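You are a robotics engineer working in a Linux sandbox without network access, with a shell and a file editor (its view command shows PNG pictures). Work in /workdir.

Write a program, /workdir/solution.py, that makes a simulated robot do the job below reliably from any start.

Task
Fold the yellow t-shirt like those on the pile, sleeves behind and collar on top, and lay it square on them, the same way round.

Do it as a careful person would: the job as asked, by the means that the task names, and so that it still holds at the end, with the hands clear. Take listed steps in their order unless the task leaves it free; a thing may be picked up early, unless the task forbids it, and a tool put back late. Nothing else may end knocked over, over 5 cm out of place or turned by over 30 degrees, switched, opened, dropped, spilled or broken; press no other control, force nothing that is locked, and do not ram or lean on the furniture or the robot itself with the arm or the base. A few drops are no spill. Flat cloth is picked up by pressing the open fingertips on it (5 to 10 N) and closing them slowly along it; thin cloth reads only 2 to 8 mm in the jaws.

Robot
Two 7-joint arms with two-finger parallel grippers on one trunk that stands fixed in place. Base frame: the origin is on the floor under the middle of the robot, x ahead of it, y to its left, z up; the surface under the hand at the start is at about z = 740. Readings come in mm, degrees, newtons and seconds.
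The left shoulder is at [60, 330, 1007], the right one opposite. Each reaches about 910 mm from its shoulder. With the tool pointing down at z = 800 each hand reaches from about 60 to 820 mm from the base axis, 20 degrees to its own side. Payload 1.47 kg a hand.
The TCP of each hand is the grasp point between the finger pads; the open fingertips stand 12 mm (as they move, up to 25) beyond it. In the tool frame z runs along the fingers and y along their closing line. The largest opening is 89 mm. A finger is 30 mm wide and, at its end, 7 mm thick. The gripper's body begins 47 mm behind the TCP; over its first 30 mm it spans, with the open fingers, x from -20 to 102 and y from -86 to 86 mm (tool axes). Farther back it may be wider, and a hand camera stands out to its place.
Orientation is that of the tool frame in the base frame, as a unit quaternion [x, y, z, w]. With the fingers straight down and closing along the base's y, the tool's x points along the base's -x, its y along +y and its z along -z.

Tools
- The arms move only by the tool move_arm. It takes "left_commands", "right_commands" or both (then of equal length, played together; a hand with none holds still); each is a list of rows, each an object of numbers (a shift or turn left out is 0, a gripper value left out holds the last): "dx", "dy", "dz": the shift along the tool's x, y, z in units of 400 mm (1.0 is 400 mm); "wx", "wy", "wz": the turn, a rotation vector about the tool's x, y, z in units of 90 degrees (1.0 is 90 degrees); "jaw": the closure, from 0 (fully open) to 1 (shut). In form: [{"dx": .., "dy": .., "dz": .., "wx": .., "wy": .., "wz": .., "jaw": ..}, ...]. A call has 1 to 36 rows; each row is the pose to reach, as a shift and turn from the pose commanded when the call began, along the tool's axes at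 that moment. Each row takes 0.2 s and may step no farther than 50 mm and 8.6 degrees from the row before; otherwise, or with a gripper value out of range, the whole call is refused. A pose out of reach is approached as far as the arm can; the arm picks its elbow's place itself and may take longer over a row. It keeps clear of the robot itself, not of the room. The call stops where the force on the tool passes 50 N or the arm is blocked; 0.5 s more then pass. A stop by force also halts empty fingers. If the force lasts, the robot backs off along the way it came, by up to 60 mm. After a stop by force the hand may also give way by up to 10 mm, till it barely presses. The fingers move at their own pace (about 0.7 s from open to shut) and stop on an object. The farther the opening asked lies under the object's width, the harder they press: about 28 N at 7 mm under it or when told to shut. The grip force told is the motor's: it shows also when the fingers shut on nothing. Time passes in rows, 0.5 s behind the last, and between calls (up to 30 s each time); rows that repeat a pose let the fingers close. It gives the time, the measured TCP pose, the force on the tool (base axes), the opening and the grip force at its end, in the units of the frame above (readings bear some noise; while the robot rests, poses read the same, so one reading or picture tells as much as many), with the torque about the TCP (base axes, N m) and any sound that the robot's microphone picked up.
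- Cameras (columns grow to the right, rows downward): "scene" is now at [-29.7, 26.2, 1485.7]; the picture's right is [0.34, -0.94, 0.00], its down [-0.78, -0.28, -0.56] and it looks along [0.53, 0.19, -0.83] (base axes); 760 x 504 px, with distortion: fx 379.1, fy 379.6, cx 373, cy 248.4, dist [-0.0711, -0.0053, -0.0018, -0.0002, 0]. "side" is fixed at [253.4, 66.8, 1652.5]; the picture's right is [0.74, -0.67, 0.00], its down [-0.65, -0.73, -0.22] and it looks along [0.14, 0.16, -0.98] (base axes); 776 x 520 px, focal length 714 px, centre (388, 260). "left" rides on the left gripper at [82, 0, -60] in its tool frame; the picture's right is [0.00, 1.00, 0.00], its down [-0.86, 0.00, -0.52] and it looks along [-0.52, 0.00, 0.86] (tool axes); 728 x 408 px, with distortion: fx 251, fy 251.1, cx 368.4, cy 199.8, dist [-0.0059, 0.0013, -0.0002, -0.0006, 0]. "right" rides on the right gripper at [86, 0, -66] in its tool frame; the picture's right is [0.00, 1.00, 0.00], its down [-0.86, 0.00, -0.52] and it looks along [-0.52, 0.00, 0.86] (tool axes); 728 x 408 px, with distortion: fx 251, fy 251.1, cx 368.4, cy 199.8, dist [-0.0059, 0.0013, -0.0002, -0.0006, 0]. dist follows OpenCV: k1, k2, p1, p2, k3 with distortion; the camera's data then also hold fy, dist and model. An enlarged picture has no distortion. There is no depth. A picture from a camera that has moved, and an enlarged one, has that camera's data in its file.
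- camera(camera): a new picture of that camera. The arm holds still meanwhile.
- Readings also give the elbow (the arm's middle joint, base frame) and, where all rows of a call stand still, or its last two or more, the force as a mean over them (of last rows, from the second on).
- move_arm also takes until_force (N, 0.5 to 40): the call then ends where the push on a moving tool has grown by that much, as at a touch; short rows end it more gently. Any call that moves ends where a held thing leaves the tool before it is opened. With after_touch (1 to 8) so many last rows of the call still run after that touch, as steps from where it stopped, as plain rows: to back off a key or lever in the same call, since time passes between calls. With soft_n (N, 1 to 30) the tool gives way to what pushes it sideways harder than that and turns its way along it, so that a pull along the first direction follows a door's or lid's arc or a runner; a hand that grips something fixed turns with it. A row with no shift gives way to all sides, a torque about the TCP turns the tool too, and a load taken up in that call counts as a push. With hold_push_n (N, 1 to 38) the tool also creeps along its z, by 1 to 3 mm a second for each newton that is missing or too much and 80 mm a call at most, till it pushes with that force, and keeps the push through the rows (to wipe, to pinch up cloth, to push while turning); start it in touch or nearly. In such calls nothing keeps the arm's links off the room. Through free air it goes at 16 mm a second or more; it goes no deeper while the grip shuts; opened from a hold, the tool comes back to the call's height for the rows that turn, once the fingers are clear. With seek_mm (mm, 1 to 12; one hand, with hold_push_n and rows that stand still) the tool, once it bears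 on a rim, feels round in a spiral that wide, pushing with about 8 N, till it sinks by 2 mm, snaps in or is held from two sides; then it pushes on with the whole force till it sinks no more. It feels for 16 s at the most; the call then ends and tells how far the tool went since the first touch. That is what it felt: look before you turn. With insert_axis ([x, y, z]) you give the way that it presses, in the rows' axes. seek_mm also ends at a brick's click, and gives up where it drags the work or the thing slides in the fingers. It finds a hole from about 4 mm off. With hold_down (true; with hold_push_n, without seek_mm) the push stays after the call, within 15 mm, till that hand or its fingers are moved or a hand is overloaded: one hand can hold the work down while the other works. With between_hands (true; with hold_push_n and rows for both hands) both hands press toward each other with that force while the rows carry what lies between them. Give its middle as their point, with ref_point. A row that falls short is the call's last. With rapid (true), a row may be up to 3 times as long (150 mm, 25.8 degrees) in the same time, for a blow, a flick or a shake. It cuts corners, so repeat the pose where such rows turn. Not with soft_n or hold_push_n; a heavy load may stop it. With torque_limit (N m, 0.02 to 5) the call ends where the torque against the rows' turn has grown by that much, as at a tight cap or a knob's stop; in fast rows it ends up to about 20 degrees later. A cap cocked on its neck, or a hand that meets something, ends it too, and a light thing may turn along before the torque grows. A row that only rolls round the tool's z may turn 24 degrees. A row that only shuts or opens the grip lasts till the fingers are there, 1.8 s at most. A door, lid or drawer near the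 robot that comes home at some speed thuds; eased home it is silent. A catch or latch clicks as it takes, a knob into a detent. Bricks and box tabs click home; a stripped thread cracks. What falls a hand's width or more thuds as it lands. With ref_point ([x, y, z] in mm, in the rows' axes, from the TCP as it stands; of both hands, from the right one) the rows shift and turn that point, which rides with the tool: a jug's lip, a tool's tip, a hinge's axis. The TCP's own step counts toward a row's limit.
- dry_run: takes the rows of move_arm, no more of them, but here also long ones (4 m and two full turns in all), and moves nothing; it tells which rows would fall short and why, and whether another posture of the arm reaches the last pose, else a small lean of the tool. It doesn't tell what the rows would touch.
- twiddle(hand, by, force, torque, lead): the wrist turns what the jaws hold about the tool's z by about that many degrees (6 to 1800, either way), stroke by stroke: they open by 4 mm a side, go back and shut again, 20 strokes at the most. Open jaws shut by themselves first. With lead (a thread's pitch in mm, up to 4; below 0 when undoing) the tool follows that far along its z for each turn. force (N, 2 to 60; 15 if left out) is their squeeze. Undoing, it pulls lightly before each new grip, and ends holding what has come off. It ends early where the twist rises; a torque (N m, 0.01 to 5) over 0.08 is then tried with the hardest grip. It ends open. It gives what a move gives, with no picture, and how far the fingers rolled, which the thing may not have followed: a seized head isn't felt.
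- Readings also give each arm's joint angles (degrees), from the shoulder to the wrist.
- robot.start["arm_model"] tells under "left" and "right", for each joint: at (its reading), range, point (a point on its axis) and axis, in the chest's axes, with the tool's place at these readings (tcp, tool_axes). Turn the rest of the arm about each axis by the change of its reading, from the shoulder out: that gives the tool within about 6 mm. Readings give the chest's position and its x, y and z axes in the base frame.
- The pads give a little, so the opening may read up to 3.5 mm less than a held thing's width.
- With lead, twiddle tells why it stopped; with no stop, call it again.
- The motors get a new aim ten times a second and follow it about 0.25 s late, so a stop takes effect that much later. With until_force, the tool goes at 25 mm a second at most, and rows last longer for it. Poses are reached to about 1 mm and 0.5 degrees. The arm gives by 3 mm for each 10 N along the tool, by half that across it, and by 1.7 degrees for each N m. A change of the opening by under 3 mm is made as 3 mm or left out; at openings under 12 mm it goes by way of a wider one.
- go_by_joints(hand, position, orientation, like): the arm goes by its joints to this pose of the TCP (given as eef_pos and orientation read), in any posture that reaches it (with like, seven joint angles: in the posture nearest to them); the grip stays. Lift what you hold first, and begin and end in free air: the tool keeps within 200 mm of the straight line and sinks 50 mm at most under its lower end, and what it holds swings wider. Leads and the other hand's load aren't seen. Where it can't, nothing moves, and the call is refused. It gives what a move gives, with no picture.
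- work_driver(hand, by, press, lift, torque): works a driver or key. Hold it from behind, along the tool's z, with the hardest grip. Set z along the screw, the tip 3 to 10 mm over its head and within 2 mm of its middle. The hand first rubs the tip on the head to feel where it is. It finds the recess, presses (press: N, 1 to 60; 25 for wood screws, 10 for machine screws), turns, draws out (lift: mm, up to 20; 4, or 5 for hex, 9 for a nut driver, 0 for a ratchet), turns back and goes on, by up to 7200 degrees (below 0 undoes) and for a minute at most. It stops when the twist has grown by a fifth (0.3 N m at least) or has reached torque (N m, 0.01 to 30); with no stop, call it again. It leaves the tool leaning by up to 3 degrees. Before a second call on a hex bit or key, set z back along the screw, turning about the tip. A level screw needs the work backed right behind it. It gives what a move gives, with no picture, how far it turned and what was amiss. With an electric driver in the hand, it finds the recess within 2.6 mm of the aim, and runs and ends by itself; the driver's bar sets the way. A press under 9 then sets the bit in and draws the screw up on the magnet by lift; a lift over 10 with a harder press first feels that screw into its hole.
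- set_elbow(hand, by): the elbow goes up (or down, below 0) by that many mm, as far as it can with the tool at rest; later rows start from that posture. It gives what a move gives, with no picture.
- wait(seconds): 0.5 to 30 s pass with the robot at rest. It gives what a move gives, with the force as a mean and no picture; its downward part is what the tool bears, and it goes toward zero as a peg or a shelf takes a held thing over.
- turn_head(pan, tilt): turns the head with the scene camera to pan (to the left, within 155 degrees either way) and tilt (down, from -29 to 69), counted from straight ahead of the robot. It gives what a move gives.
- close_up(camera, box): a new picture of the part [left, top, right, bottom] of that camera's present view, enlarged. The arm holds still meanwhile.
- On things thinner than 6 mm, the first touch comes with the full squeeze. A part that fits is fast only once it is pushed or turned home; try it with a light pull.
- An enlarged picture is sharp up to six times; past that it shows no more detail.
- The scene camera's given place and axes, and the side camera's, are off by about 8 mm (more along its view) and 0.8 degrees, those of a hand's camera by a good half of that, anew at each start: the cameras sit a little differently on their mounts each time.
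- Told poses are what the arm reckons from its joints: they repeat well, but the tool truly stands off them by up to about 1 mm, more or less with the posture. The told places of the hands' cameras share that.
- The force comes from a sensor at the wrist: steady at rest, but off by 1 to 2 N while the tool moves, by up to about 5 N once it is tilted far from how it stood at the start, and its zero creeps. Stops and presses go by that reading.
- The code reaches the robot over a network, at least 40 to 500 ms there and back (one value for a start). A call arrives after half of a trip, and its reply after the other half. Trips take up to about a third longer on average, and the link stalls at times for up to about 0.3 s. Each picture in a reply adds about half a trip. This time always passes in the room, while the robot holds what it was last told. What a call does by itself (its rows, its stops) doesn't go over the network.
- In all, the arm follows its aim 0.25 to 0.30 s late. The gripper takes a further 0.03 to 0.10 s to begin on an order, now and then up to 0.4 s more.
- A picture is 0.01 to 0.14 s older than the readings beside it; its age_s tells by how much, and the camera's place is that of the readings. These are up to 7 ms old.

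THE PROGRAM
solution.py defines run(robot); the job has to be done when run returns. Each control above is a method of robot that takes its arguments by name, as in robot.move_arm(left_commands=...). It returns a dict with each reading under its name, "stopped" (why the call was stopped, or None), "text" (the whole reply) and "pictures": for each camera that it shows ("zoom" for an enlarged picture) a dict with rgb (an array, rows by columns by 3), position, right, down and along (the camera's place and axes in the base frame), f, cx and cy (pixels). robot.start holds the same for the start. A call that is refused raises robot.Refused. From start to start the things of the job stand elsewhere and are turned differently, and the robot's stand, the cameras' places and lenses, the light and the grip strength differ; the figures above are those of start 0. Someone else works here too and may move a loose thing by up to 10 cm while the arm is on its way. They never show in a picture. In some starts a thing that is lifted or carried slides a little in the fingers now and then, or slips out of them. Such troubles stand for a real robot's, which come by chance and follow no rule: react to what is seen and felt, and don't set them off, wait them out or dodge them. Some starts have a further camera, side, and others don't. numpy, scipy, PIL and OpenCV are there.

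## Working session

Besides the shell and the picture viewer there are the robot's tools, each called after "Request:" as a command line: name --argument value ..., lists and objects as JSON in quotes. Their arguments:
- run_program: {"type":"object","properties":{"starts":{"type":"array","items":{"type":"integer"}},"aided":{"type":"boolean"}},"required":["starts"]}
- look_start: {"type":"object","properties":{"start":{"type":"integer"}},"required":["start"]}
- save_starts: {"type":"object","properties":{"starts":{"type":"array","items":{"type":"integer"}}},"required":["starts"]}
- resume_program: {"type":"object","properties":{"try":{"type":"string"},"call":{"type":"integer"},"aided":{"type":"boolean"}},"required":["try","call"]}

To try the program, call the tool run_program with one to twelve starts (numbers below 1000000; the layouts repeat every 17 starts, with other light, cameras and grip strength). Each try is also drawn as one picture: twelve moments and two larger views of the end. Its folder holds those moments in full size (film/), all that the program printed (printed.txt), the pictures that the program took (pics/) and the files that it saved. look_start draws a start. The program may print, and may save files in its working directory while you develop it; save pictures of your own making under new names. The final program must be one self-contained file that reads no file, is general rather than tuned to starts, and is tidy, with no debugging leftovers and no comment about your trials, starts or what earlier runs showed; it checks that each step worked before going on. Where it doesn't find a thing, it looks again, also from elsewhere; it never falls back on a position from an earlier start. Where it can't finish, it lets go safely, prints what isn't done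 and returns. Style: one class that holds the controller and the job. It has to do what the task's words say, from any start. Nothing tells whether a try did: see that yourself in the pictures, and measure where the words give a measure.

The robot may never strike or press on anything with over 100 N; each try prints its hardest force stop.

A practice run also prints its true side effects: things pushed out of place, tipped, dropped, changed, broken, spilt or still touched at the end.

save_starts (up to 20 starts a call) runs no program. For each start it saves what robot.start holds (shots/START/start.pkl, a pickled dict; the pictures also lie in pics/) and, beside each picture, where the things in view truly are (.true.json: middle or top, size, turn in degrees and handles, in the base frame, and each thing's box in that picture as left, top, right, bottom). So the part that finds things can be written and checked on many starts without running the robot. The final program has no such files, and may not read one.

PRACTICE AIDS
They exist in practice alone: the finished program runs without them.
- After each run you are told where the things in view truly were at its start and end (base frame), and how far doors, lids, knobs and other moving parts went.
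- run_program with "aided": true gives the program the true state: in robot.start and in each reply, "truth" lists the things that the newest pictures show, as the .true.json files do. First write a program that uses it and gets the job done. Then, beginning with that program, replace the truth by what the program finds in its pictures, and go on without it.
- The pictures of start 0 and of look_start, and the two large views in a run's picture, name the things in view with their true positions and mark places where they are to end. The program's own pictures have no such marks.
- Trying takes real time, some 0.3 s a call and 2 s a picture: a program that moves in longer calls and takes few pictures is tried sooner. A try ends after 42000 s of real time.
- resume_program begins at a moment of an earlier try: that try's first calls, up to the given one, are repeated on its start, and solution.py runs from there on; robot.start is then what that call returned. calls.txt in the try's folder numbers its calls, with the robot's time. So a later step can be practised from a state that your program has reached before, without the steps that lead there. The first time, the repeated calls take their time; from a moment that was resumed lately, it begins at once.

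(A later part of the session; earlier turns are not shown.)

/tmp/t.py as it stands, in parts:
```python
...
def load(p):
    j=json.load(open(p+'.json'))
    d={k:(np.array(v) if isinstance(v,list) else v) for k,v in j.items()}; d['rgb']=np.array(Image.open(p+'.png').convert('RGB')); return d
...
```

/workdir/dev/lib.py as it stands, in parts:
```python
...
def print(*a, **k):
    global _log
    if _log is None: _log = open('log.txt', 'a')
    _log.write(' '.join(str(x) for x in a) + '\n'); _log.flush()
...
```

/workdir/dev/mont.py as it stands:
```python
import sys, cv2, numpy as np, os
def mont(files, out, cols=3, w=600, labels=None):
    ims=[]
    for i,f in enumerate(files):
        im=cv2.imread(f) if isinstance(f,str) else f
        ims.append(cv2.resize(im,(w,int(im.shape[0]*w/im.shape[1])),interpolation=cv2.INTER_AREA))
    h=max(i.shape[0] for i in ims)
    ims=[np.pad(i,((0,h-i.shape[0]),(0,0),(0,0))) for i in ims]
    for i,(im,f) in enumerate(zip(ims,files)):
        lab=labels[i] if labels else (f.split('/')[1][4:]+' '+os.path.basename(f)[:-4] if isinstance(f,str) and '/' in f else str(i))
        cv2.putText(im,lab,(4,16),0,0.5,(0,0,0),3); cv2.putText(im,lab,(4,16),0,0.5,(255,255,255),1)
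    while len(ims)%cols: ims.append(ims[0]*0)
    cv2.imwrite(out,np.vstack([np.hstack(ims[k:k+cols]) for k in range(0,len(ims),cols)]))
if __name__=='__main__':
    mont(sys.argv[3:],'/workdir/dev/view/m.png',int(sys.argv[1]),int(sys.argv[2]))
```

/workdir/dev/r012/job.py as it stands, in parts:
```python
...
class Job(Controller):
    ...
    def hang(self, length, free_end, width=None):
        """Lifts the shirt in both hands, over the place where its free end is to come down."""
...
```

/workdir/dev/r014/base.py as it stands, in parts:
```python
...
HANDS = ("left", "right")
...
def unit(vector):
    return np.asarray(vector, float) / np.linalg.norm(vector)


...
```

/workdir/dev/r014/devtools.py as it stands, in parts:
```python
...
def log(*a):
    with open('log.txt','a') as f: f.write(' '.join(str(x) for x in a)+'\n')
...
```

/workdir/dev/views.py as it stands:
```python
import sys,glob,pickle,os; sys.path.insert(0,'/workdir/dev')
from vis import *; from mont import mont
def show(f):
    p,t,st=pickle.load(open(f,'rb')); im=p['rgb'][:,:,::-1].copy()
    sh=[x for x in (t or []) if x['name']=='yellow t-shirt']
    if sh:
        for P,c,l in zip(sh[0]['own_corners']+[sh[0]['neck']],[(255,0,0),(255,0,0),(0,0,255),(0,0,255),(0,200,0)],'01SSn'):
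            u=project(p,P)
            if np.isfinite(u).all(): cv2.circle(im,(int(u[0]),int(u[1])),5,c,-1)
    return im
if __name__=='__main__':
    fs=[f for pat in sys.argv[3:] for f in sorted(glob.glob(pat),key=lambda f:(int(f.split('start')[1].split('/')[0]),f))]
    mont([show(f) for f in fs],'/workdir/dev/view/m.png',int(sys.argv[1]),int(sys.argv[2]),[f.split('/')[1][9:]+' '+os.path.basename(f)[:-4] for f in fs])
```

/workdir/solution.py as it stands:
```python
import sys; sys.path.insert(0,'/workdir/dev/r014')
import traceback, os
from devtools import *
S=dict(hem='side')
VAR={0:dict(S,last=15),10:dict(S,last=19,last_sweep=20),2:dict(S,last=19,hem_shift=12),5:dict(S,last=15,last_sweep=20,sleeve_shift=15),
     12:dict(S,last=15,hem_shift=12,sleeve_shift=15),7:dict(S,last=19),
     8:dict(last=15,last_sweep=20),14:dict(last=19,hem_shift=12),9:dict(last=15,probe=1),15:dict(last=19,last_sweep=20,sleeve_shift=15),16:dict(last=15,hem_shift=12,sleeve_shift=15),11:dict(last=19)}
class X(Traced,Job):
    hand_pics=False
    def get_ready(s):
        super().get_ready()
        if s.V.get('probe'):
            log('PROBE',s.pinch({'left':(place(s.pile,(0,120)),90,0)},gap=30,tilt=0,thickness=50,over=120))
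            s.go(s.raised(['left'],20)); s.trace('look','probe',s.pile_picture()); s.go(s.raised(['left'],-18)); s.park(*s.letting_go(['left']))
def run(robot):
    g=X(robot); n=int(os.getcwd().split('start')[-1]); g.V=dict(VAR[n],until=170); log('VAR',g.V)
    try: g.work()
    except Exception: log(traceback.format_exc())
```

View /workdir/dev/view/m.png

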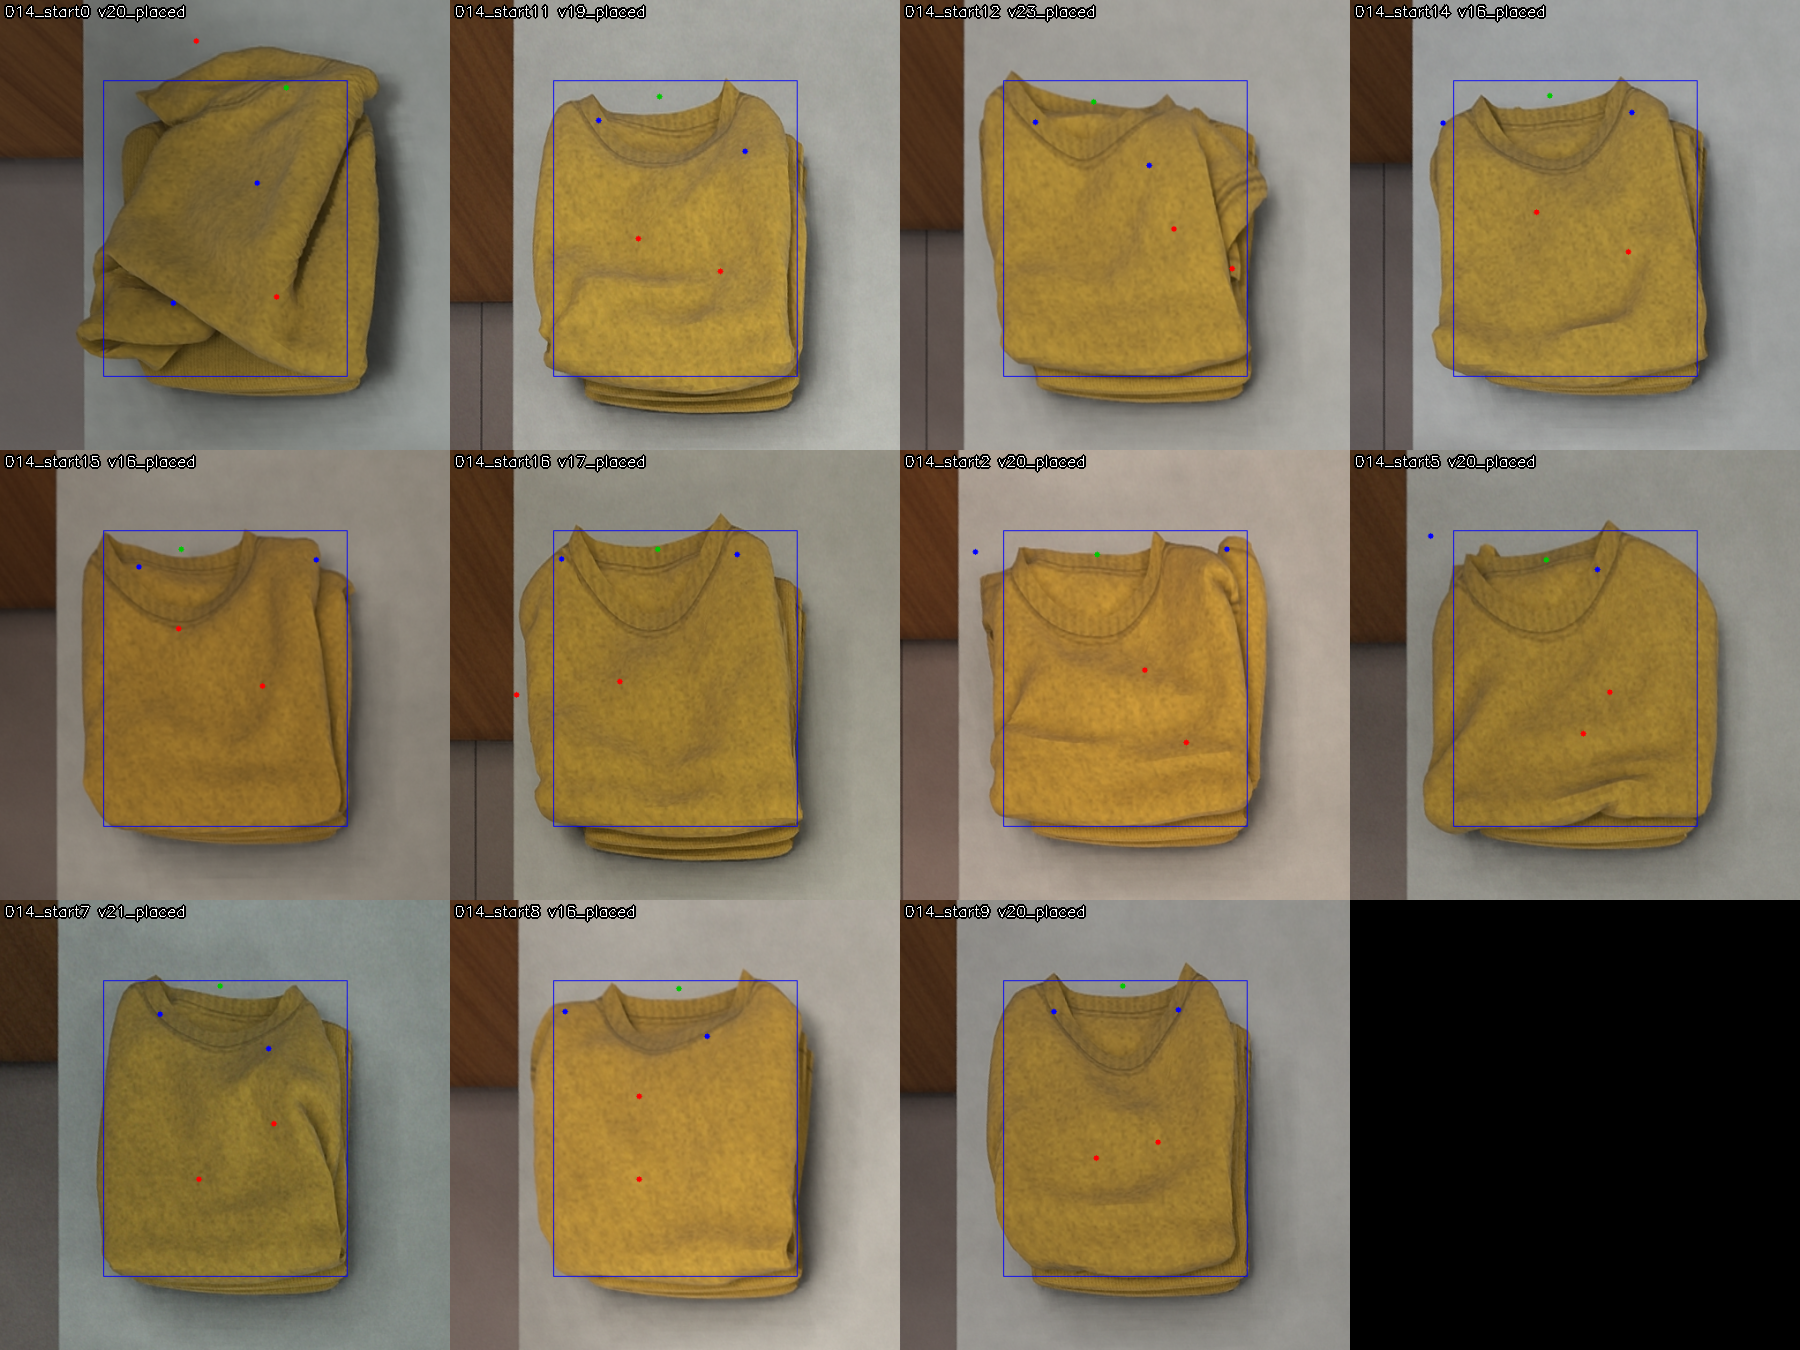

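```bash
cd /workdir; cat > dev/grips.py <<'EOF'
import re,sys,glob
for d in [x for p in sys.argv[1:] for x in sorted(glob.glob(p))]:
    L=open(d+'/log.txt').read().split('\n'); out=[]
    for i,l in enumerate(L):
        if l.strip().startswith('pinched'):
            for h in 'lr':
                if {'l':'left','r':'right'}[h] not in l: continue
                seq=[]
                for m in L[i-2:i]+L[i:i+30]:
                    g=re.search(r'^\s+'+h+r' \[.*gap (\S+) (\S+)',m)
                    if g:
                        a,b=float(g.group(1)),float(g.group(2))
                        if a>14 and seq: break
                        seq.append((a,b))
                s=f'{seq[0][0]}/{seq[0][1]:.0f}'
                if abs(seq[-1][0]-seq[0][0])>0.9 or abs(seq[-1][1]-seq[0][1])>8: s+=f'>{seq[-1][0]}/{seq[-1][1]:.0f}'
                out.append(s)
    print(d.split('/')[-1],re.search(r"'last': (\d+)",L[0]).group(1) if 'last' in L[0] else '',' '.join(out))
EOF
python3 dev/grips.py 'runs/014_*'; sed -n 1,12p dev/tops.py; grep -n "jaw" runs/014_start9/calls.txt | sed -n 20,22p | cut -c1-600
```

```text
014_start0 15 2.4/28 2.4/28 6.3/4>2.4/27 2.4/28 6.0/3>2.4/28 6.9/5>2.7/28 2.1/28 5.1/4>2.7/28 2.4/28 2.7/28 7.5/14>6.3/11 3.9/27 5.1/6>2.4/28 8.4/25>6.9/21
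014_start10 19 2.7/8 3.5/6>2.3/3 2.3/21 3.1/22 2.3/22 3.1/22>2.0/17 2.3/22
014_start11 19 3.3/3>1.9/28 3.7/9 3.0/28 3.7/11 2.2/10 3.0/4 0.0/0 3.0/8 3.0/12 3.0/12 2.2/27 6.3/21 7.0/24>5.9/21
014_start12 15 2.4/24 4.4/3>3.2/24 2.4/23 1.2/24 6.0/2>2.4/24 5.6/3>2.4/24 2.8/23 2.8/11 5.6/4>2.8/24 2.4/10 2.8/24 2.8/24 7.2/9 6.8/10>4.8/24 9.2/23>7.2/18 8.0/23
014_start14 19 2.8/7 4.5/28 2.8/6 3.5/8 2.8/10 3.5/8 2.8/10 2.8/12 4.5/7 4.0/28 8.0/26>6.8/23 8.0/18>6.8/15
014_start15 19 2.8/7 3.7/28 2.3/28 3.7/26 2.3/10 3.2/12 2.3/28 2.3/28 3.9/29 4.4/28 8.1/27>6.4/23 6.9/20>6.0/18
014_start16 15 2.1/28 3.1/28 6.1/5>2.7/28 6.1/3>3.1/27 2.1/27 2.3/28 3.1/28 4.0/2>2.3/28 3.1/28 3.1/28 6.7/19>5.7/28 8.0/27>6.7/23
014_start2 19 2.3/28 3.6/28 2.9/10 2.3/28 2.3/27 2.1/27 2.3/28 2.3/28 3.6/28 2.1/28 4.7/28 5.7/19 8.1/21 6.8/20
014_start5 15 2.3/27 3.2/27 2.3/26 2.9/27 5.6/4>2.3/27 2.3/27 7.2/4>3.2/27 5.6/4>3.2/27 2.3/27 2.3/27 6.0/20 7.2/8>5.6/4 7.2/21 6.8/20
014_start7 19 5.6/4>2.8/28 3.2/24 2.8/7 2.4/7 0.4/28 4.0/5 2.8/28 3.2/28 2.4/12 2.4/28 3.2/6 2.8/5 2.0/24 4.0/27 6.8/21 8.0/22
014_start8 15 2.3/28 3.2/28 6.0/5>3.2/28 3.2/28 2.3/28 2.3/28 2.3/28 2.3/28 6.4/5>3.7/28 5.5/5 6.0/16>4.4/28 8.1/24>7.1/20
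014_start9 15 0.0/16 3.6/4>2.0/22 1.7/22 2.3/22 15.2/0>2.6/6 15.2/0>4.3/5 6.9/3>0.0/17 5.9/4>2.3/22 2.3/22 2.0/20 4.3/2>2.0/22 5.0/4>2.3/22 5.6/2>3.6/21 6.9/17>5.6/15 7.6/21
import sys,glob,pickle,os; sys.path.insert(0,'/workdir/dev')
from vis import *; from mont import mont
def show(f,half=300,z=744,dots=True):
    p,t,st=pickle.load(open(f,'rb'))
    sh=[x for x in (t or []) if x['name']=='yellow t-shirt']
    im=top(p,150,1000,-800,150,z,4.0); m=cv2.morphologyEx(yellow(im).astype(np.uint8),cv2.MORPH_OPEN,np.ones((3,3)))
    n,l,s,c=cv2.connectedComponentsWithStats(m); k=1+np.argmax(s[1:,4]); cx=1000-4*(s[k,1]+s[k,3]/2); cy=150-4*(s[k,0]+s[k,2]/2)
    cx,cy=round(cx/50)*50,round(cy/50)*50
    im=top(p,cx-half,cx+half,cy-half,cy+half,z,1.0)[:,:,::-1].copy()
    for k in range(0,2*half,50):
        for j in range(0,2*half,50): cv2.circle(im,(k,j),1,(255,255,255),-1)
    if sh and dots:
```

```bash
cd /workdir; grep -n "hold_push" -B6 -A3 dev/exp007.py dev/lib*.py | cut -c1-220 | head -70; head -c 600 runs/014_start9/calls.txt; ls runs/007_start0 | head; grep -h -A1 "hold_push\|pinch" runs/007_start[0-4]/log.txt runs/006_start[0-4]/log.txt 2>/dev/null | grep -o "gap [0-9.]* [0-9.]*" | head -50 | tr '\n' ';'
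```

```text
1 3.2 s go_by_joints
2 7.2 s go_by_joints
3 8.3 s turn_head
4 8.4 s camera
5 10.0 s move_arm
6 10.1 s close_up
7 10.2 s close_up
8 11.6 s move_arm
9 11.7 s close_up
10 11.8 s close_up
11 13.3 s move_arm
12 13.4 s close_up
13 13.5 s close_up
14 15.8 s move_arm
15 15.8 s camera
16 18.9 s move_arm
17 21.6 s move_arm
18 22.5 s move_arm
19 22.5 s close_up
20 23.6 s move_arm
21 26.5 s move_arm
22 26.5 s close_up
23 29.1 s move_arm
24 31.5 s move_arm
25 36.9 s move_arm
26 37.1 s close_up
27 39.5 s move_arm
28 41.9 s move_arm
29 44.3 s move_arm
30 47.1 s move_arm
31 47.1 s close_up
32 50.4 s move_arm
calls.txt
film
film.png
log.txt
pics
printed.txt
solution.py
v01_heap.pkl
v02_rope.pkl
v03_hang0.pkl
```

```bash
cd /workdir; for r in 005_start3 006_start3 007_start3; do echo == $r; grep -n "hold_push" -B4 runs/$r/solution.py | cut -c1-200 | head -14; done; grep -n "hold_push" -B5 dev/*.py | grep -v "^dev/job" | cut -c1-200 | head -30; sed -n 1,14p runs/007_start3/log.txt | cut -c1-160; grep -h -o "gap [0-9]\.[0-9] [0-9.]*" runs/00[567]_start*/log.txt | awk '{f=$3; b=(f<6)?"a<6":(f<15)?"b<15":"c>=15"; n[b]++} END{for(k in n) print k,n[k]}'
```

```text
== 005_start3
== 006_start3
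== 007_start3
--
clock 1798425019.282461
var 2
   like [-19.7   5.3  -0.  131.6  -0.   43.1 -19.7] 0.0 0.0
#1 go_by_joints  wall 6/6 t=3.2 stop=None []
      r [479.6, -480.1, 849.4] F [-0.2, 0.1, 0.1] gap 88.7 0.1 q [-18, 6, -2, 131, 0, 43, -20]
   like [13.5 17.1  0.  98.  -0.  65.  13.5] 0.0 0.0
#2 go_by_joints  wall 8/14 t=7.2 stop=None []
      l [600.5, 199.6, 950.2] F [0.4, -0.1, 0.1] gap 88.7 0.1 q [14, 17, -1, 98, 0, 65, 14]
#3 turn_head  wall 3/17 t=8.4 stop=None []
#4 camera  wall 1/18 t=None stop=None []
      truth [[493, -111, 751], [519, -114, 741], [587, -178, 741], [493, 2, 742]] [567.0, -76.0, 742.0] 0.22 top 844.0
#5 move_arm  wall 3/22 t=10.0 stop=None []
      l [598.8, 200.4, 919.7] F [0.2, 0.4, -0.1] gap 0.0 15.9 q [14, 18, -1, 101, 0, 60, 13]
      r [520.6, -499.4, 800.6] F [0.1, 0.0, 0.0] gap 0.0 17.5 q [-18, 18, -2, 124, 1, 38, -21]
a<6 38
b<15 93
c>=15 686
```

```bash
cd /workdir; grep -n "def pinch" -A16 dev/exp007.py dev/lib*.py dev/r012/*.py runs/005_start3/solution.py runs/006_start3/solution.py 2>/dev/null | grep -i "gaps\|push\|jaw" | cut -c1-260; python3 - <<'EOF'
import re,glob,collections
for r in('005','006','007','011','012'):
    out=[]
    for f in sorted(glob.glob(f'/workdir/runs/{r}_start*/log.txt')):
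        prev={'l':99,'r':99}
        for l in open(f):
            g=re.search(r'^\s+([lr]) \[.*gap (\S+) (\S+)',l)
            if g:
                h,a,b=g.group(1),float(g.group(2)),float(g.group(3))
                if prev[h]>14 and 0.5<a<14: out.append((a,b))
                prev[h]=a
    print(r,len(out),'strong',sum(b>=14 for a,b in out),'weak',[f'{a}/{b:.0f}' for a,b in out if b<14][:25])
EOF
```

```text
dev/r012/job.py:88:    def pinch(self, spots, gap=26, tilt=6, thickness=6, over=80, push=7, slack=40, grips=None):
dev/r012/job.py-97-                   for hand in spots} for k, share in enumerate((1, 1, 1, 1, 0.7, 0.4, 0.15, 0, 0, 0))), hold_push_n=push)
005 0 strong 0 weak []
006 54 strong 31 weak ['4.3/8', '4.3/5', '4.1/4', '5.9/8', '4.7/6', '5.1/4', '4.7/6', '2.7/11', '3.6/9', '3.6/6', '2.7/8', '3.1/8', '2.9/9', '4.4/6', '6.1/9', '3.0/10', '2.7/10', '6.8/4', '4.0/7', '2.9/10', '2.4/8', '7.2/4', '3.2/10']
007 124 strong 105 weak ['6.9/8', '8.1/4', '7.3/6', '1.2/13', '2.0/11', '2.0/12', '2.0/11', '5.9/6', '5.9/4', '3.6/3', '2.1/13', '2.7/14', '6.3/3', '2.1/14', '2.4/13', '6.8/12', '7.6/10', '5.6/3', '7.2/4']
011 0 strong 0 weak []
012 105 strong 39 weak ['5.1/4', '4.8/4', '3.6/4', '2.7/4', '2.7/3', '3.3/8', '3.5/3', '2.7/7', '3.5/5', '3.2/5', '3.5/9', '2.0/11', '5.1/5', '1.2/2', '3.9/3', '2.2/7', '3.3/6', '3.7/10', '3.7/8', '3.3/7', '4.8/7', '2.9/12', '4.3/4', '4.7/4', '5.8/5']
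```

```bash
cd /workdir; cat > dev/seq.py <<'EOF'
import sys,glob; sys.path.insert(0,'/workdir/dev')
import views, tops, placed
from mont import mont
ims=[];ls=[]
for d in sys.argv[3:]:
    fs=sorted(glob.glob(d+'/v*.pkl')); i=([k for k,f in enumerate(fs) if 'flat' in f] or [0])[-1]
    for f in fs[i:]:
        n=f.split('/')[-1][4:-4]
        if n in('pile','neck','grip'): continue
        try: im=tops.show(f,170,754) if n=='half' else placed.show(f,795) if n=='placed' else views.show(f) if n in('grip','hang','wrist') else tops.show(f,275,746)
        except Exception: continue
        ims.append(im); ls.append(d.split('start')[-1]+' '+f.split('/')[-1][:-4])
mont(ims,'/workdir/dev/view/m.png',int(sys.argv[1]),int(sys.argv[2]),ls)
EOF
python3 dev/seq.py 6 330 runs/014_start15 runs/014_start14 runs/014_start8 runs/014_start7
```

```text
(no output)
```

View /workdir/dev/view/m.png

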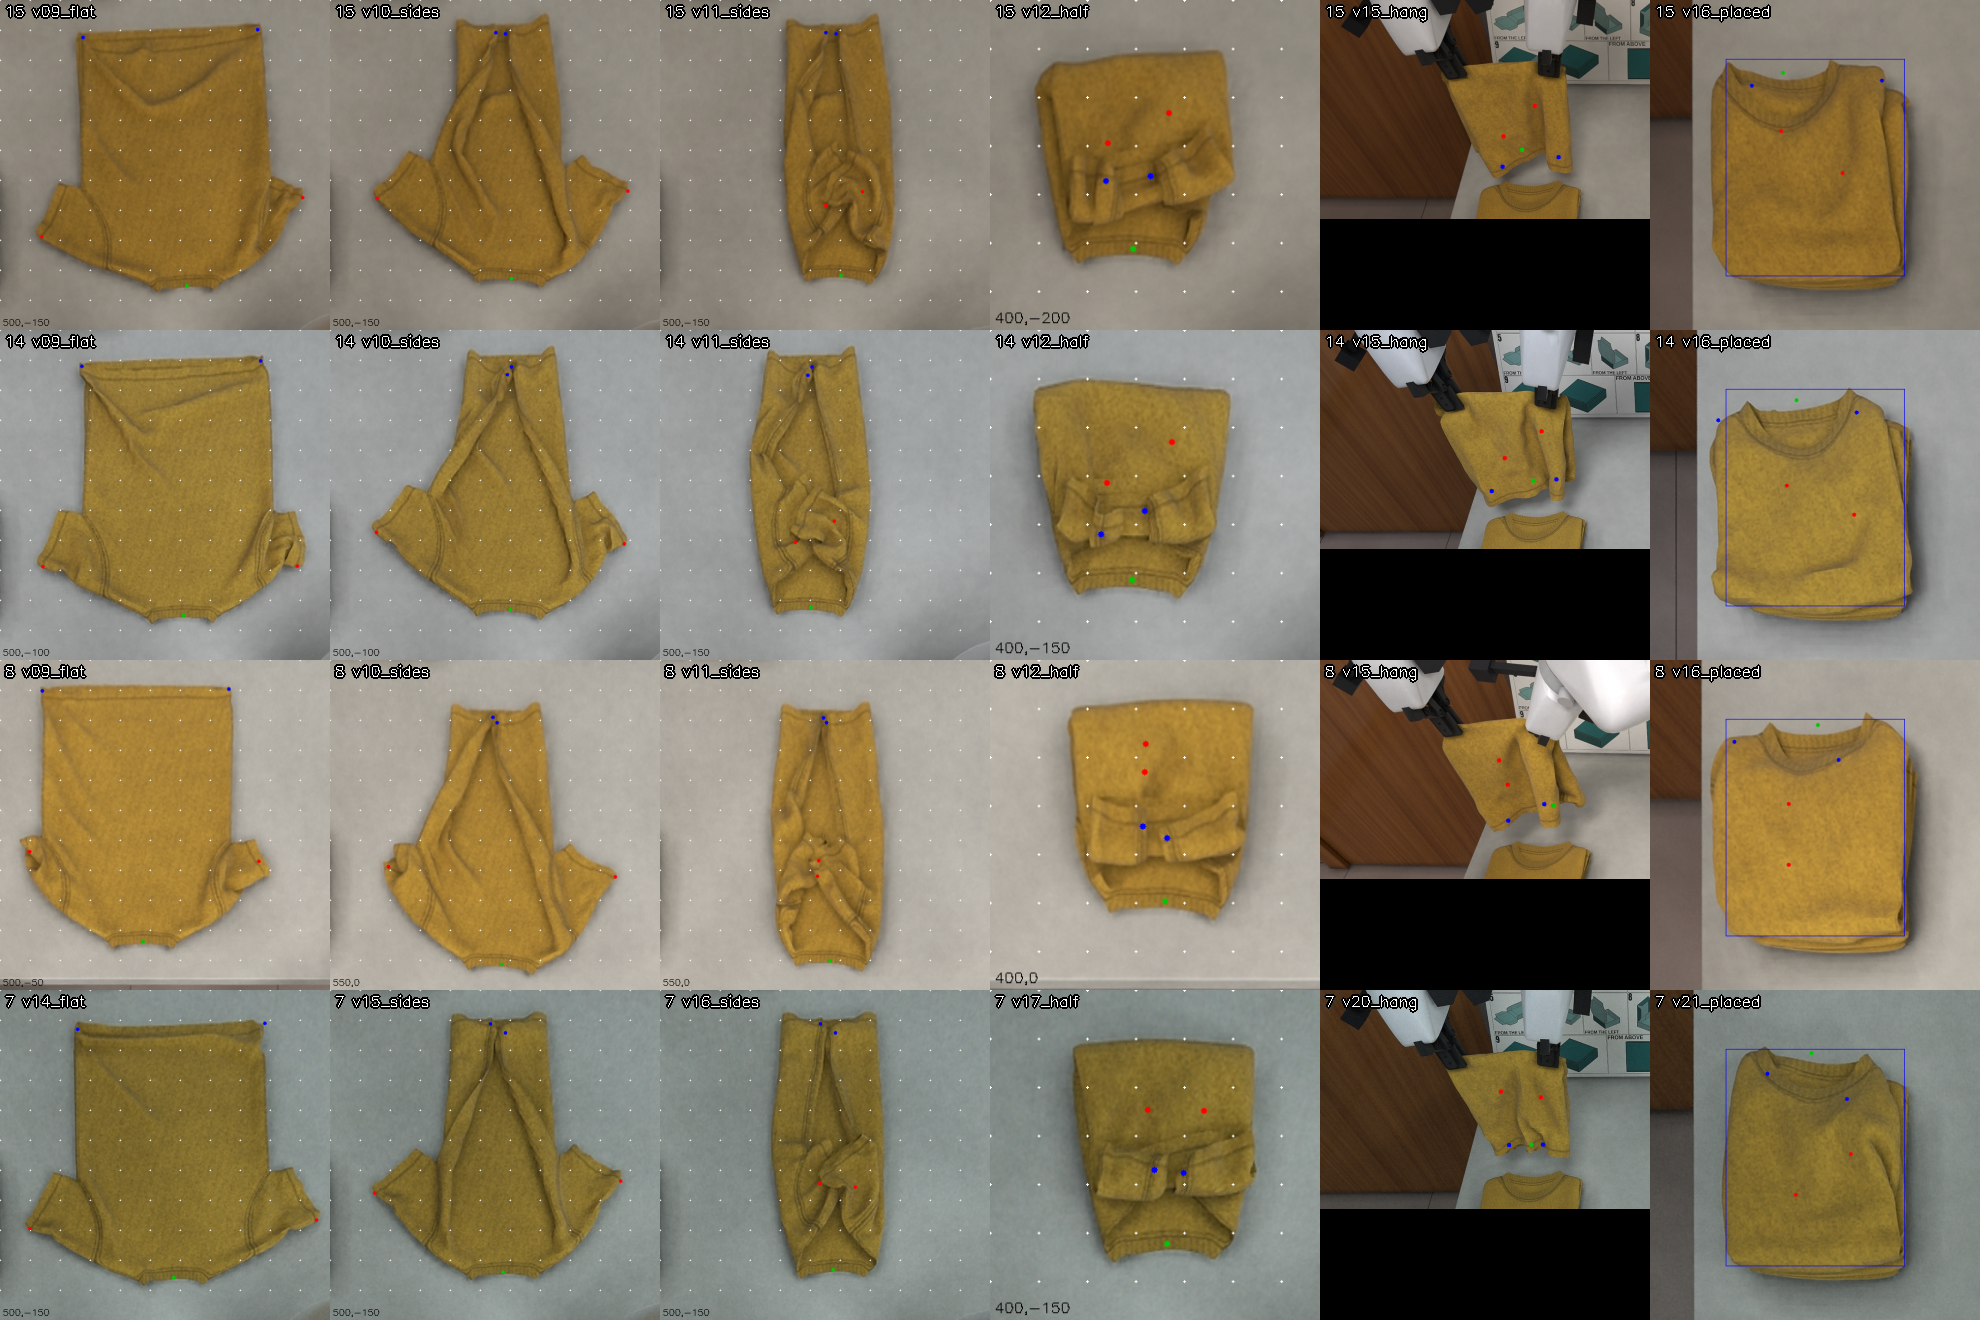

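```bash
cd /workdir; cat > dev/final.py <<'EOF'
import sys,glob,pickle,numpy as np
np.set_printoptions(precision=0,suppress=True,linewidth=200)
for f in [x for p in sys.argv[1:] for x in sorted(glob.glob(p))]:
    p,t,st=pickle.load(open(f,'rb')); sh=[x for x in t if x['name']=='yellow t-shirt'][0]; pl=max([x for x in t if 'folded' in x['name']],key=lambda x:x['centre'][2])
    c=np.array(pl['centre'][:2]); K=np.array(sh['corners'])[:,:2]-c
    print(f.split('/')[1][4:],f.split('/')[2][:3],'x',K[:,0].min(),K[:,0].max(),'y',K[:,1].min(),K[:,1].max(),'corners',K.astype(int).tolist(),'top',sh['top_z'],'neck',np.array(sh['neck'])-[*c,782],'mid',np.array(sh['centre'])-[*c,782])
print(sh); print(pl)
EOF
python3 dev/final.py 'runs/014_*/v*placed.pkl'
```

```text
start0 v20 x -110.0 125.0 y -107.0 93.0 corners [[-110, -106], [125, -107], [124, 64], [-100, 93]] top 833.0 neck [104. -46.   1.] mid [ -5. -19.  14.]
start11 v19 x -110.0 95.0 y -92.0 95.0 corners [[-110, -92], [95, -66], [90, 81], [-108, 95]] top 823.0 neck [97. 12.  1.] mid [-26.   1.  15.]
start12 v23 x -98.0 99.0 y -96.0 89.0 corners [[-98, 89], [-97, -90], [48, -96], [99, 77]] top 828.0 neck [93. 24. 11.] mid [-17.   2.  16.]
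start14 v16 x -110.0 91.0 y -100.0 107.0 corners [[-110, 93], [-98, -100], [91, -69], [74, 107]] top 825.0 neck [98. 19.  1.] mid [-21.   2.  12.]
start15 v16 x -112.0 100.0 y -90.0 88.0 corners [[-112, 88], [-104, -86], [78, -90], [100, 85]] top 823.0 neck [95. 33.  4.] mid [-16.   5.  13.]
start16 v17 x -110.0 83.0 y -97.0 110.0 corners [[-109, 96], [-110, -97], [83, -74], [79, 110]] top 817.0 neck [95. 13. 14.] mid [-20.  14.  12.]
start2 v20 x -102.0 94.0 y -96.0 123.0 corners [[-102, 98], [-101, -95], [92, -96], [94, 123]] top 832.0 neck [91. 21. 12.] mid [-18.   2.  13.]
start5 v20 x -110.0 105.0 y -97.0 109.0 corners [[-110, 108], [-103, -97], [80, -86], [105, 109]] top 814.0 neck [87. 22. 19.] mid [-19.   6.  11.]
start7 v21 x -105.0 112.0 y -86.0 92.0 corners [[-102, 92], [-105, -86], [112, -51], [110, 74]] top 836.0 neck [105.   4.   1.] mid [-23.  -4.  15.]
start8 v16 x -111.0 95.0 y -91.0 94.0 corners [[-109, 88], [-111, -91], [95, -87], [84, 94]] top 820.0 neck [103.  -3.   1.] mid [-18.   3.  16.]
start9 v20 x -103.0 103.0 y -82.0 81.0 corners [[-98, 81], [-103, -82], [103, -64], [97, 81]] top 825.0 neck [105.   2.   1.] mid [-17.   2.  15.]
{'name': 'yellow t-shirt', 'centre': [425.0, 216.0, 797.0], 'corners': [[344.0, 295.0, 804.0], [339.0, 132.0, 803.0], [545.0, 150.0, 803.0], [539.0, 295.0, 797.0]], 'top_z': 825.0, 'own_corners': [[528.0, 268.0, 786.0], [529.0, 174.0, 786.0], [417.0, 236.0, 786.0], [429.0, 189.0, 808.0]], 'lies_open': 0.26, 'neck': [547.0, 216.0, 783.0]}
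{'name': 'folded yellow t-shirt', 'centre': [442.0, 214.0, 771.0], 'size': [189.0, 229.0, 21.0], 'yaw': -88.0, 'tilt': 0, 'foot_top_z': [761.0, 782.0]}
```

```bash
cd /workdir; ls runs/014_start7/film runs/014_start7/pics | head -40; python3 - <<'EOF'
import sys,glob,pickle,cv2,numpy as np
sys.path.insert(0,'dev'); from mont import mont
ims=[];ls=[]
for s in (7,8,9,14,15,11):
    f=sorted(glob.glob(f'runs/014_start{s}/v*placed.pkl'))[-1]; p=pickle.load(open(f,'rb'))[0]; im=p['rgb'][:,:,::-1]; h,w=im.shape[:2]
    ims.append(np.ascontiguousarray(im[int(h*.1):int(h*.95),int(w*.18):int(w*.82)])); ls.append(str(s))
mont(ims,'dev/view/m.png',3,560,ls)
EOF
```

```text
runs/014_start7/film:
00_0s.png
01_8s.png
02_22s.png
03_34s.png
04_48s.png
05_61s.png
06_81s.png
07_96s.png
08_111s.png
09_128s.png
10_151s.png
11_162s.png

runs/014_start7/pics:
000_left.json
000_left.png
000_right.json
000_right.png
000_scene.json
000_scene.png
000_side.json
000_side.png
005_scene.json
005_scene.png
007_zoom.json
007_zoom.png
008_zoom.json
008_zoom.png
010_zoom.json
010_zoom.png
011_zoom.json
011_zoom.png
013_zoom.json
013_zoom.png
015_zoom.json
015_zoom.png
017_scene.json
017_scene.png
018_zoom.json
```

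View /workdir/dev/view/m.png

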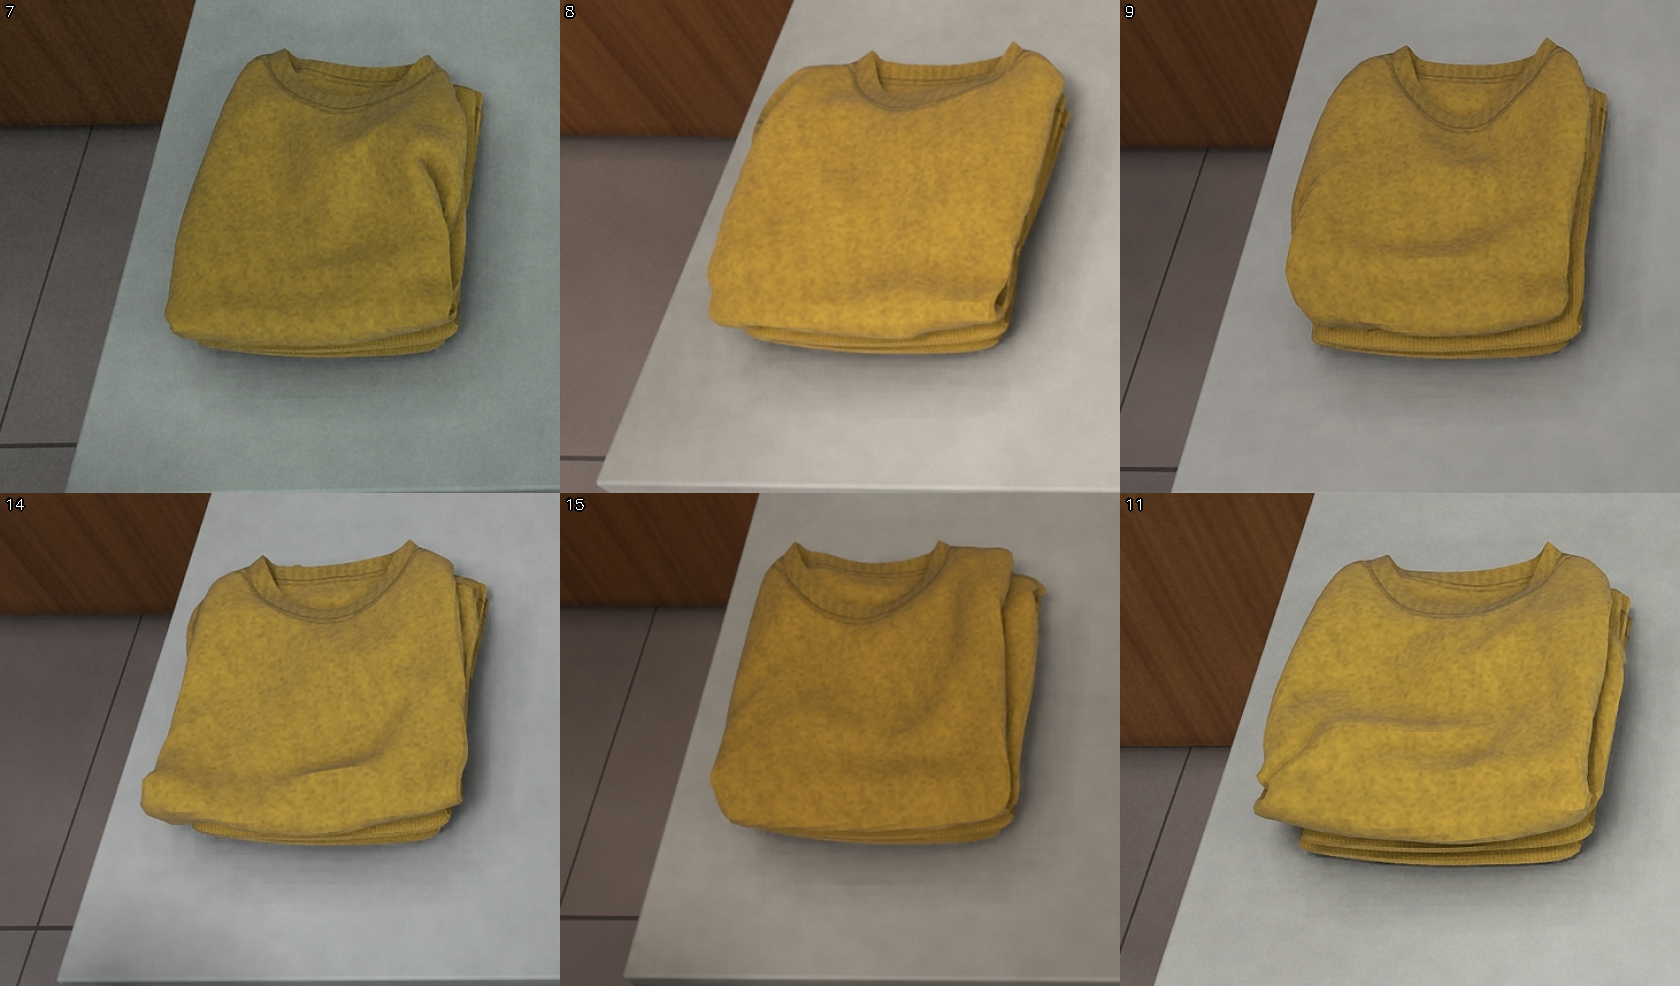

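```bash
cd /workdir; cat > dev/offs.py <<'EOF'
import sys,glob,pickle,re; sys.path.insert(0,'/workdir/dev')
from base import *
np.set_printoptions(precision=0,suppress=True,linewidth=200)
def tips(st): return [np.array(st[h+'_eef_pos'])+Rotation.from_quat(st[h+'_orientation']).apply([0,0,24.6]) for h in HANDS]
for d in [x for p in sys.argv[1:] for x in sorted(glob.glob(p))]:
    fs=sorted(glob.glob(d+'/v*.pkl')); g=[k for k,f in enumerate(fs) if 'grip' in f]
    if not g: continue
    out=d.split('/')[-1]
    for f in fs[g[-1]:]:
        n=f.split('/')[-1][4:-4]
        if n not in('grip','pile','hang'): continue
        p,t,st=pickle.load(open(f,'rb')); l,r=tips(st); sh=[x for x in t if x['name']=='yellow t-shirt'][0]; m=(l+r)/2; u=unit(l-r); v=np.array([u[1],-u[0],0])
        c=lambda P:np.array([(np.array(P)-m)@u,(np.array(P)-m)@v,P[2]-m[2]])
        out+=f' | {n} dz {l[2]-r[2]:.0f} neck {c(sh["neck"])} hem {c(sh["own_corners"][0])[[0,2]]}{c(sh["own_corners"][1])[[0,2]]}' if n!='pile' else ''
    sh=[x for x in pickle.load(open(fs[g[-1]-1],'rb'))[1] if x['name']=='yellow t-shirt'][0]
    print(out,'| half top',sh['top_z']-740)
EOF
python3 dev/offs.py 'runs/014_*'
```

```text
014_start0 | grip dz 3 neck [ -23. -175.   -9.] hem [47. 33.][-10.  38.] | hang dz -8 neck [ -17.   -4. -185.] hem [ 37. -31.][  -8. -159.] | half top 71.0
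014_start11 | grip dz 2 neck [   3. -177.   -8.] hem [ 6. 20.][-33.  12.] | hang dz -7 neck [  12.   18. -200.] hem [  59. -198.][ -37. -170.] | half top 53.0
014_start12 | grip dz 2 neck [  17. -168.   -8.] hem [37. 27.][-4.  9.] | hang dz -5 neck [  17.   17. -190.] hem [  76. -208.][  -8. -133.] | half top 66.0
014_start14 | grip dz 1 neck [  -7. -178.   -6.] hem [16. 48.][-19.  33.] | hang dz -3 neck [  11.   14. -200.] hem [  82. -194.][ -38. -182.] | half top 58.0
014_start15 | grip dz 2 neck [  12. -177.   -8.] hem [30. 37.][-12.  36.] | hang dz -2 neck [  20.   17. -200.] hem [  49. -198.][ -52. -191.] | half top 55.0
014_start16 | grip dz 4 neck [   6. -175.   -8.] hem [26. 21.][-13.  34.] | hang dz -6 neck [   2.   18. -185.] hem [  73. -211.][ -39. -187.] | half top 54.0
014_start2 | grip dz 2 neck [  18. -168.   -9.] hem [40. 27.][-2. 31.] | hang dz -2 neck [  16.   10. -189.] hem [  88. -198.][ -67. -202.] | half top 72.0
014_start5 | grip dz -2 neck [  15. -166.   -5.] hem [39. 18.][17. 20.] | hang dz -1 neck [  17.    6. -180.] hem [ 107. -210.][ -13. -176.] | half top 53.0
014_start7 | grip dz -1 neck [   1. -182.   -8.] hem [11. 32.][-17.  36.] | hang dz -1 neck [   6.    8. -206.] hem [  41. -190.][ -28. -170.] | half top 52.0
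014_start8 | grip dz 3 neck [   2. -184.   -7.] hem [17. 42.][-2. 30.] | hang dz -4 neck [ -17.   26. -200.] hem [  57. -194.][ -17. -166.] | half top 49.0
014_start9 | grip dz 3 neck [  -6. -185.   -8.] hem [ 7. 36.][-4. 35.] | hang dz -3 neck [  -6.    7. -207.] hem [  42. -195.][ -36. -189.] | half top 51.0
```

```bash
cd /workdir; sed -i "s/ if n!='pile' else ''/ if n=='pile' else f' | {n} neck {c(sh[\"neck\"])}'/" dev/offs.py; python3 dev/offs.py 'runs/014_*'; python3 - <<'EOF'
import sys,glob,pickle,cv2,numpy as np
sys.path.insert(0,'dev'); from mont import mont
ims=[];ls=[]
for s in (7,8,9,14,15,11):
    f=sorted(glob.glob(f'runs/014_start{s}/v*hang.pkl'))[-1]; p=pickle.load(open(f,'rb'))[0]; im=p['rgb'][:,:,::-1]; h,w=im.shape[:2]
    ims.append(np.ascontiguousarray(im[int(h*.1):int(h*.9),int(w*.25):int(w*.85)])); ls.append(str(s))
mont(ims,'dev/view/m.png',3,500,ls)
EOF
```

```text
014_start0 | grip neck [ -23. -175.   -9.] | pile dz 2 neck [ -81.  -15. -199.] hem [ 37. -33.][ -16. -162.] | hang neck [ -17.   -4. -185.] | half top 71.0
014_start11 | grip neck [   3. -177.   -8.] | pile dz -2 neck [  13.    0. -201.] hem [  63. -193.][ -34. -172.] | hang neck [  12.   18. -200.] | half top 53.0
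014_start12 | grip neck [  17. -168.   -8.] | pile dz -2 neck [  18.    0. -188.] hem [  73. -205.][ -10. -135.] | hang neck [  17.   17. -190.] | half top 66.0
014_start14 | grip neck [  -7. -178.   -6.] | pile dz -2 neck [   9.   15. -199.] hem [  79. -193.][ -38. -184.] | hang neck [  11.   14. -200.] | half top 58.0
014_start15 | grip neck [  12. -177.   -8.] | pile dz -3 neck [  22.   16. -200.] hem [  51. -198.][ -48. -189.] | hang neck [  20.   17. -200.] | half top 55.0
014_start16 | grip neck [   6. -175.   -8.] | pile dz -2 neck [  12.    1. -192.] hem [  75. -207.][ -48. -195.] | hang neck [   2.   18. -185.] | half top 54.0
014_start2 | grip neck [  18. -168.   -9.] | pile dz -1 neck [  12.    2. -187.] hem [  87. -198.][ -72. -201.] | hang neck [  16.   10. -189.] | half top 72.0
014_start5 | grip neck [  15. -166.   -5.] | pile dz -1 neck [  16.    2. -178.] hem [ 116. -207.][ -12. -173.] | hang neck [  17.    6. -180.] | half top 53.0
014_start7 | grip neck [   1. -182.   -8.] | pile dz -1 neck [   7.   -2. -207.] hem [  38. -189.][ -31. -171.] | hang neck [   6.    8. -206.] | half top 52.0
014_start8 | grip neck [   2. -184.   -7.] | pile dz 0 neck [  -8.   27. -205.] hem [  53. -191.][ -20. -174.] | hang neck [ -17.   26. -200.] | half top 49.0
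014_start9 | grip neck [  -6. -185.   -8.] | pile dz -0 neck [  -7.   15. -206.] hem [  42. -194.][ -40. -190.] | hang neck [  -6.    7. -207.] | half top 51.0
```

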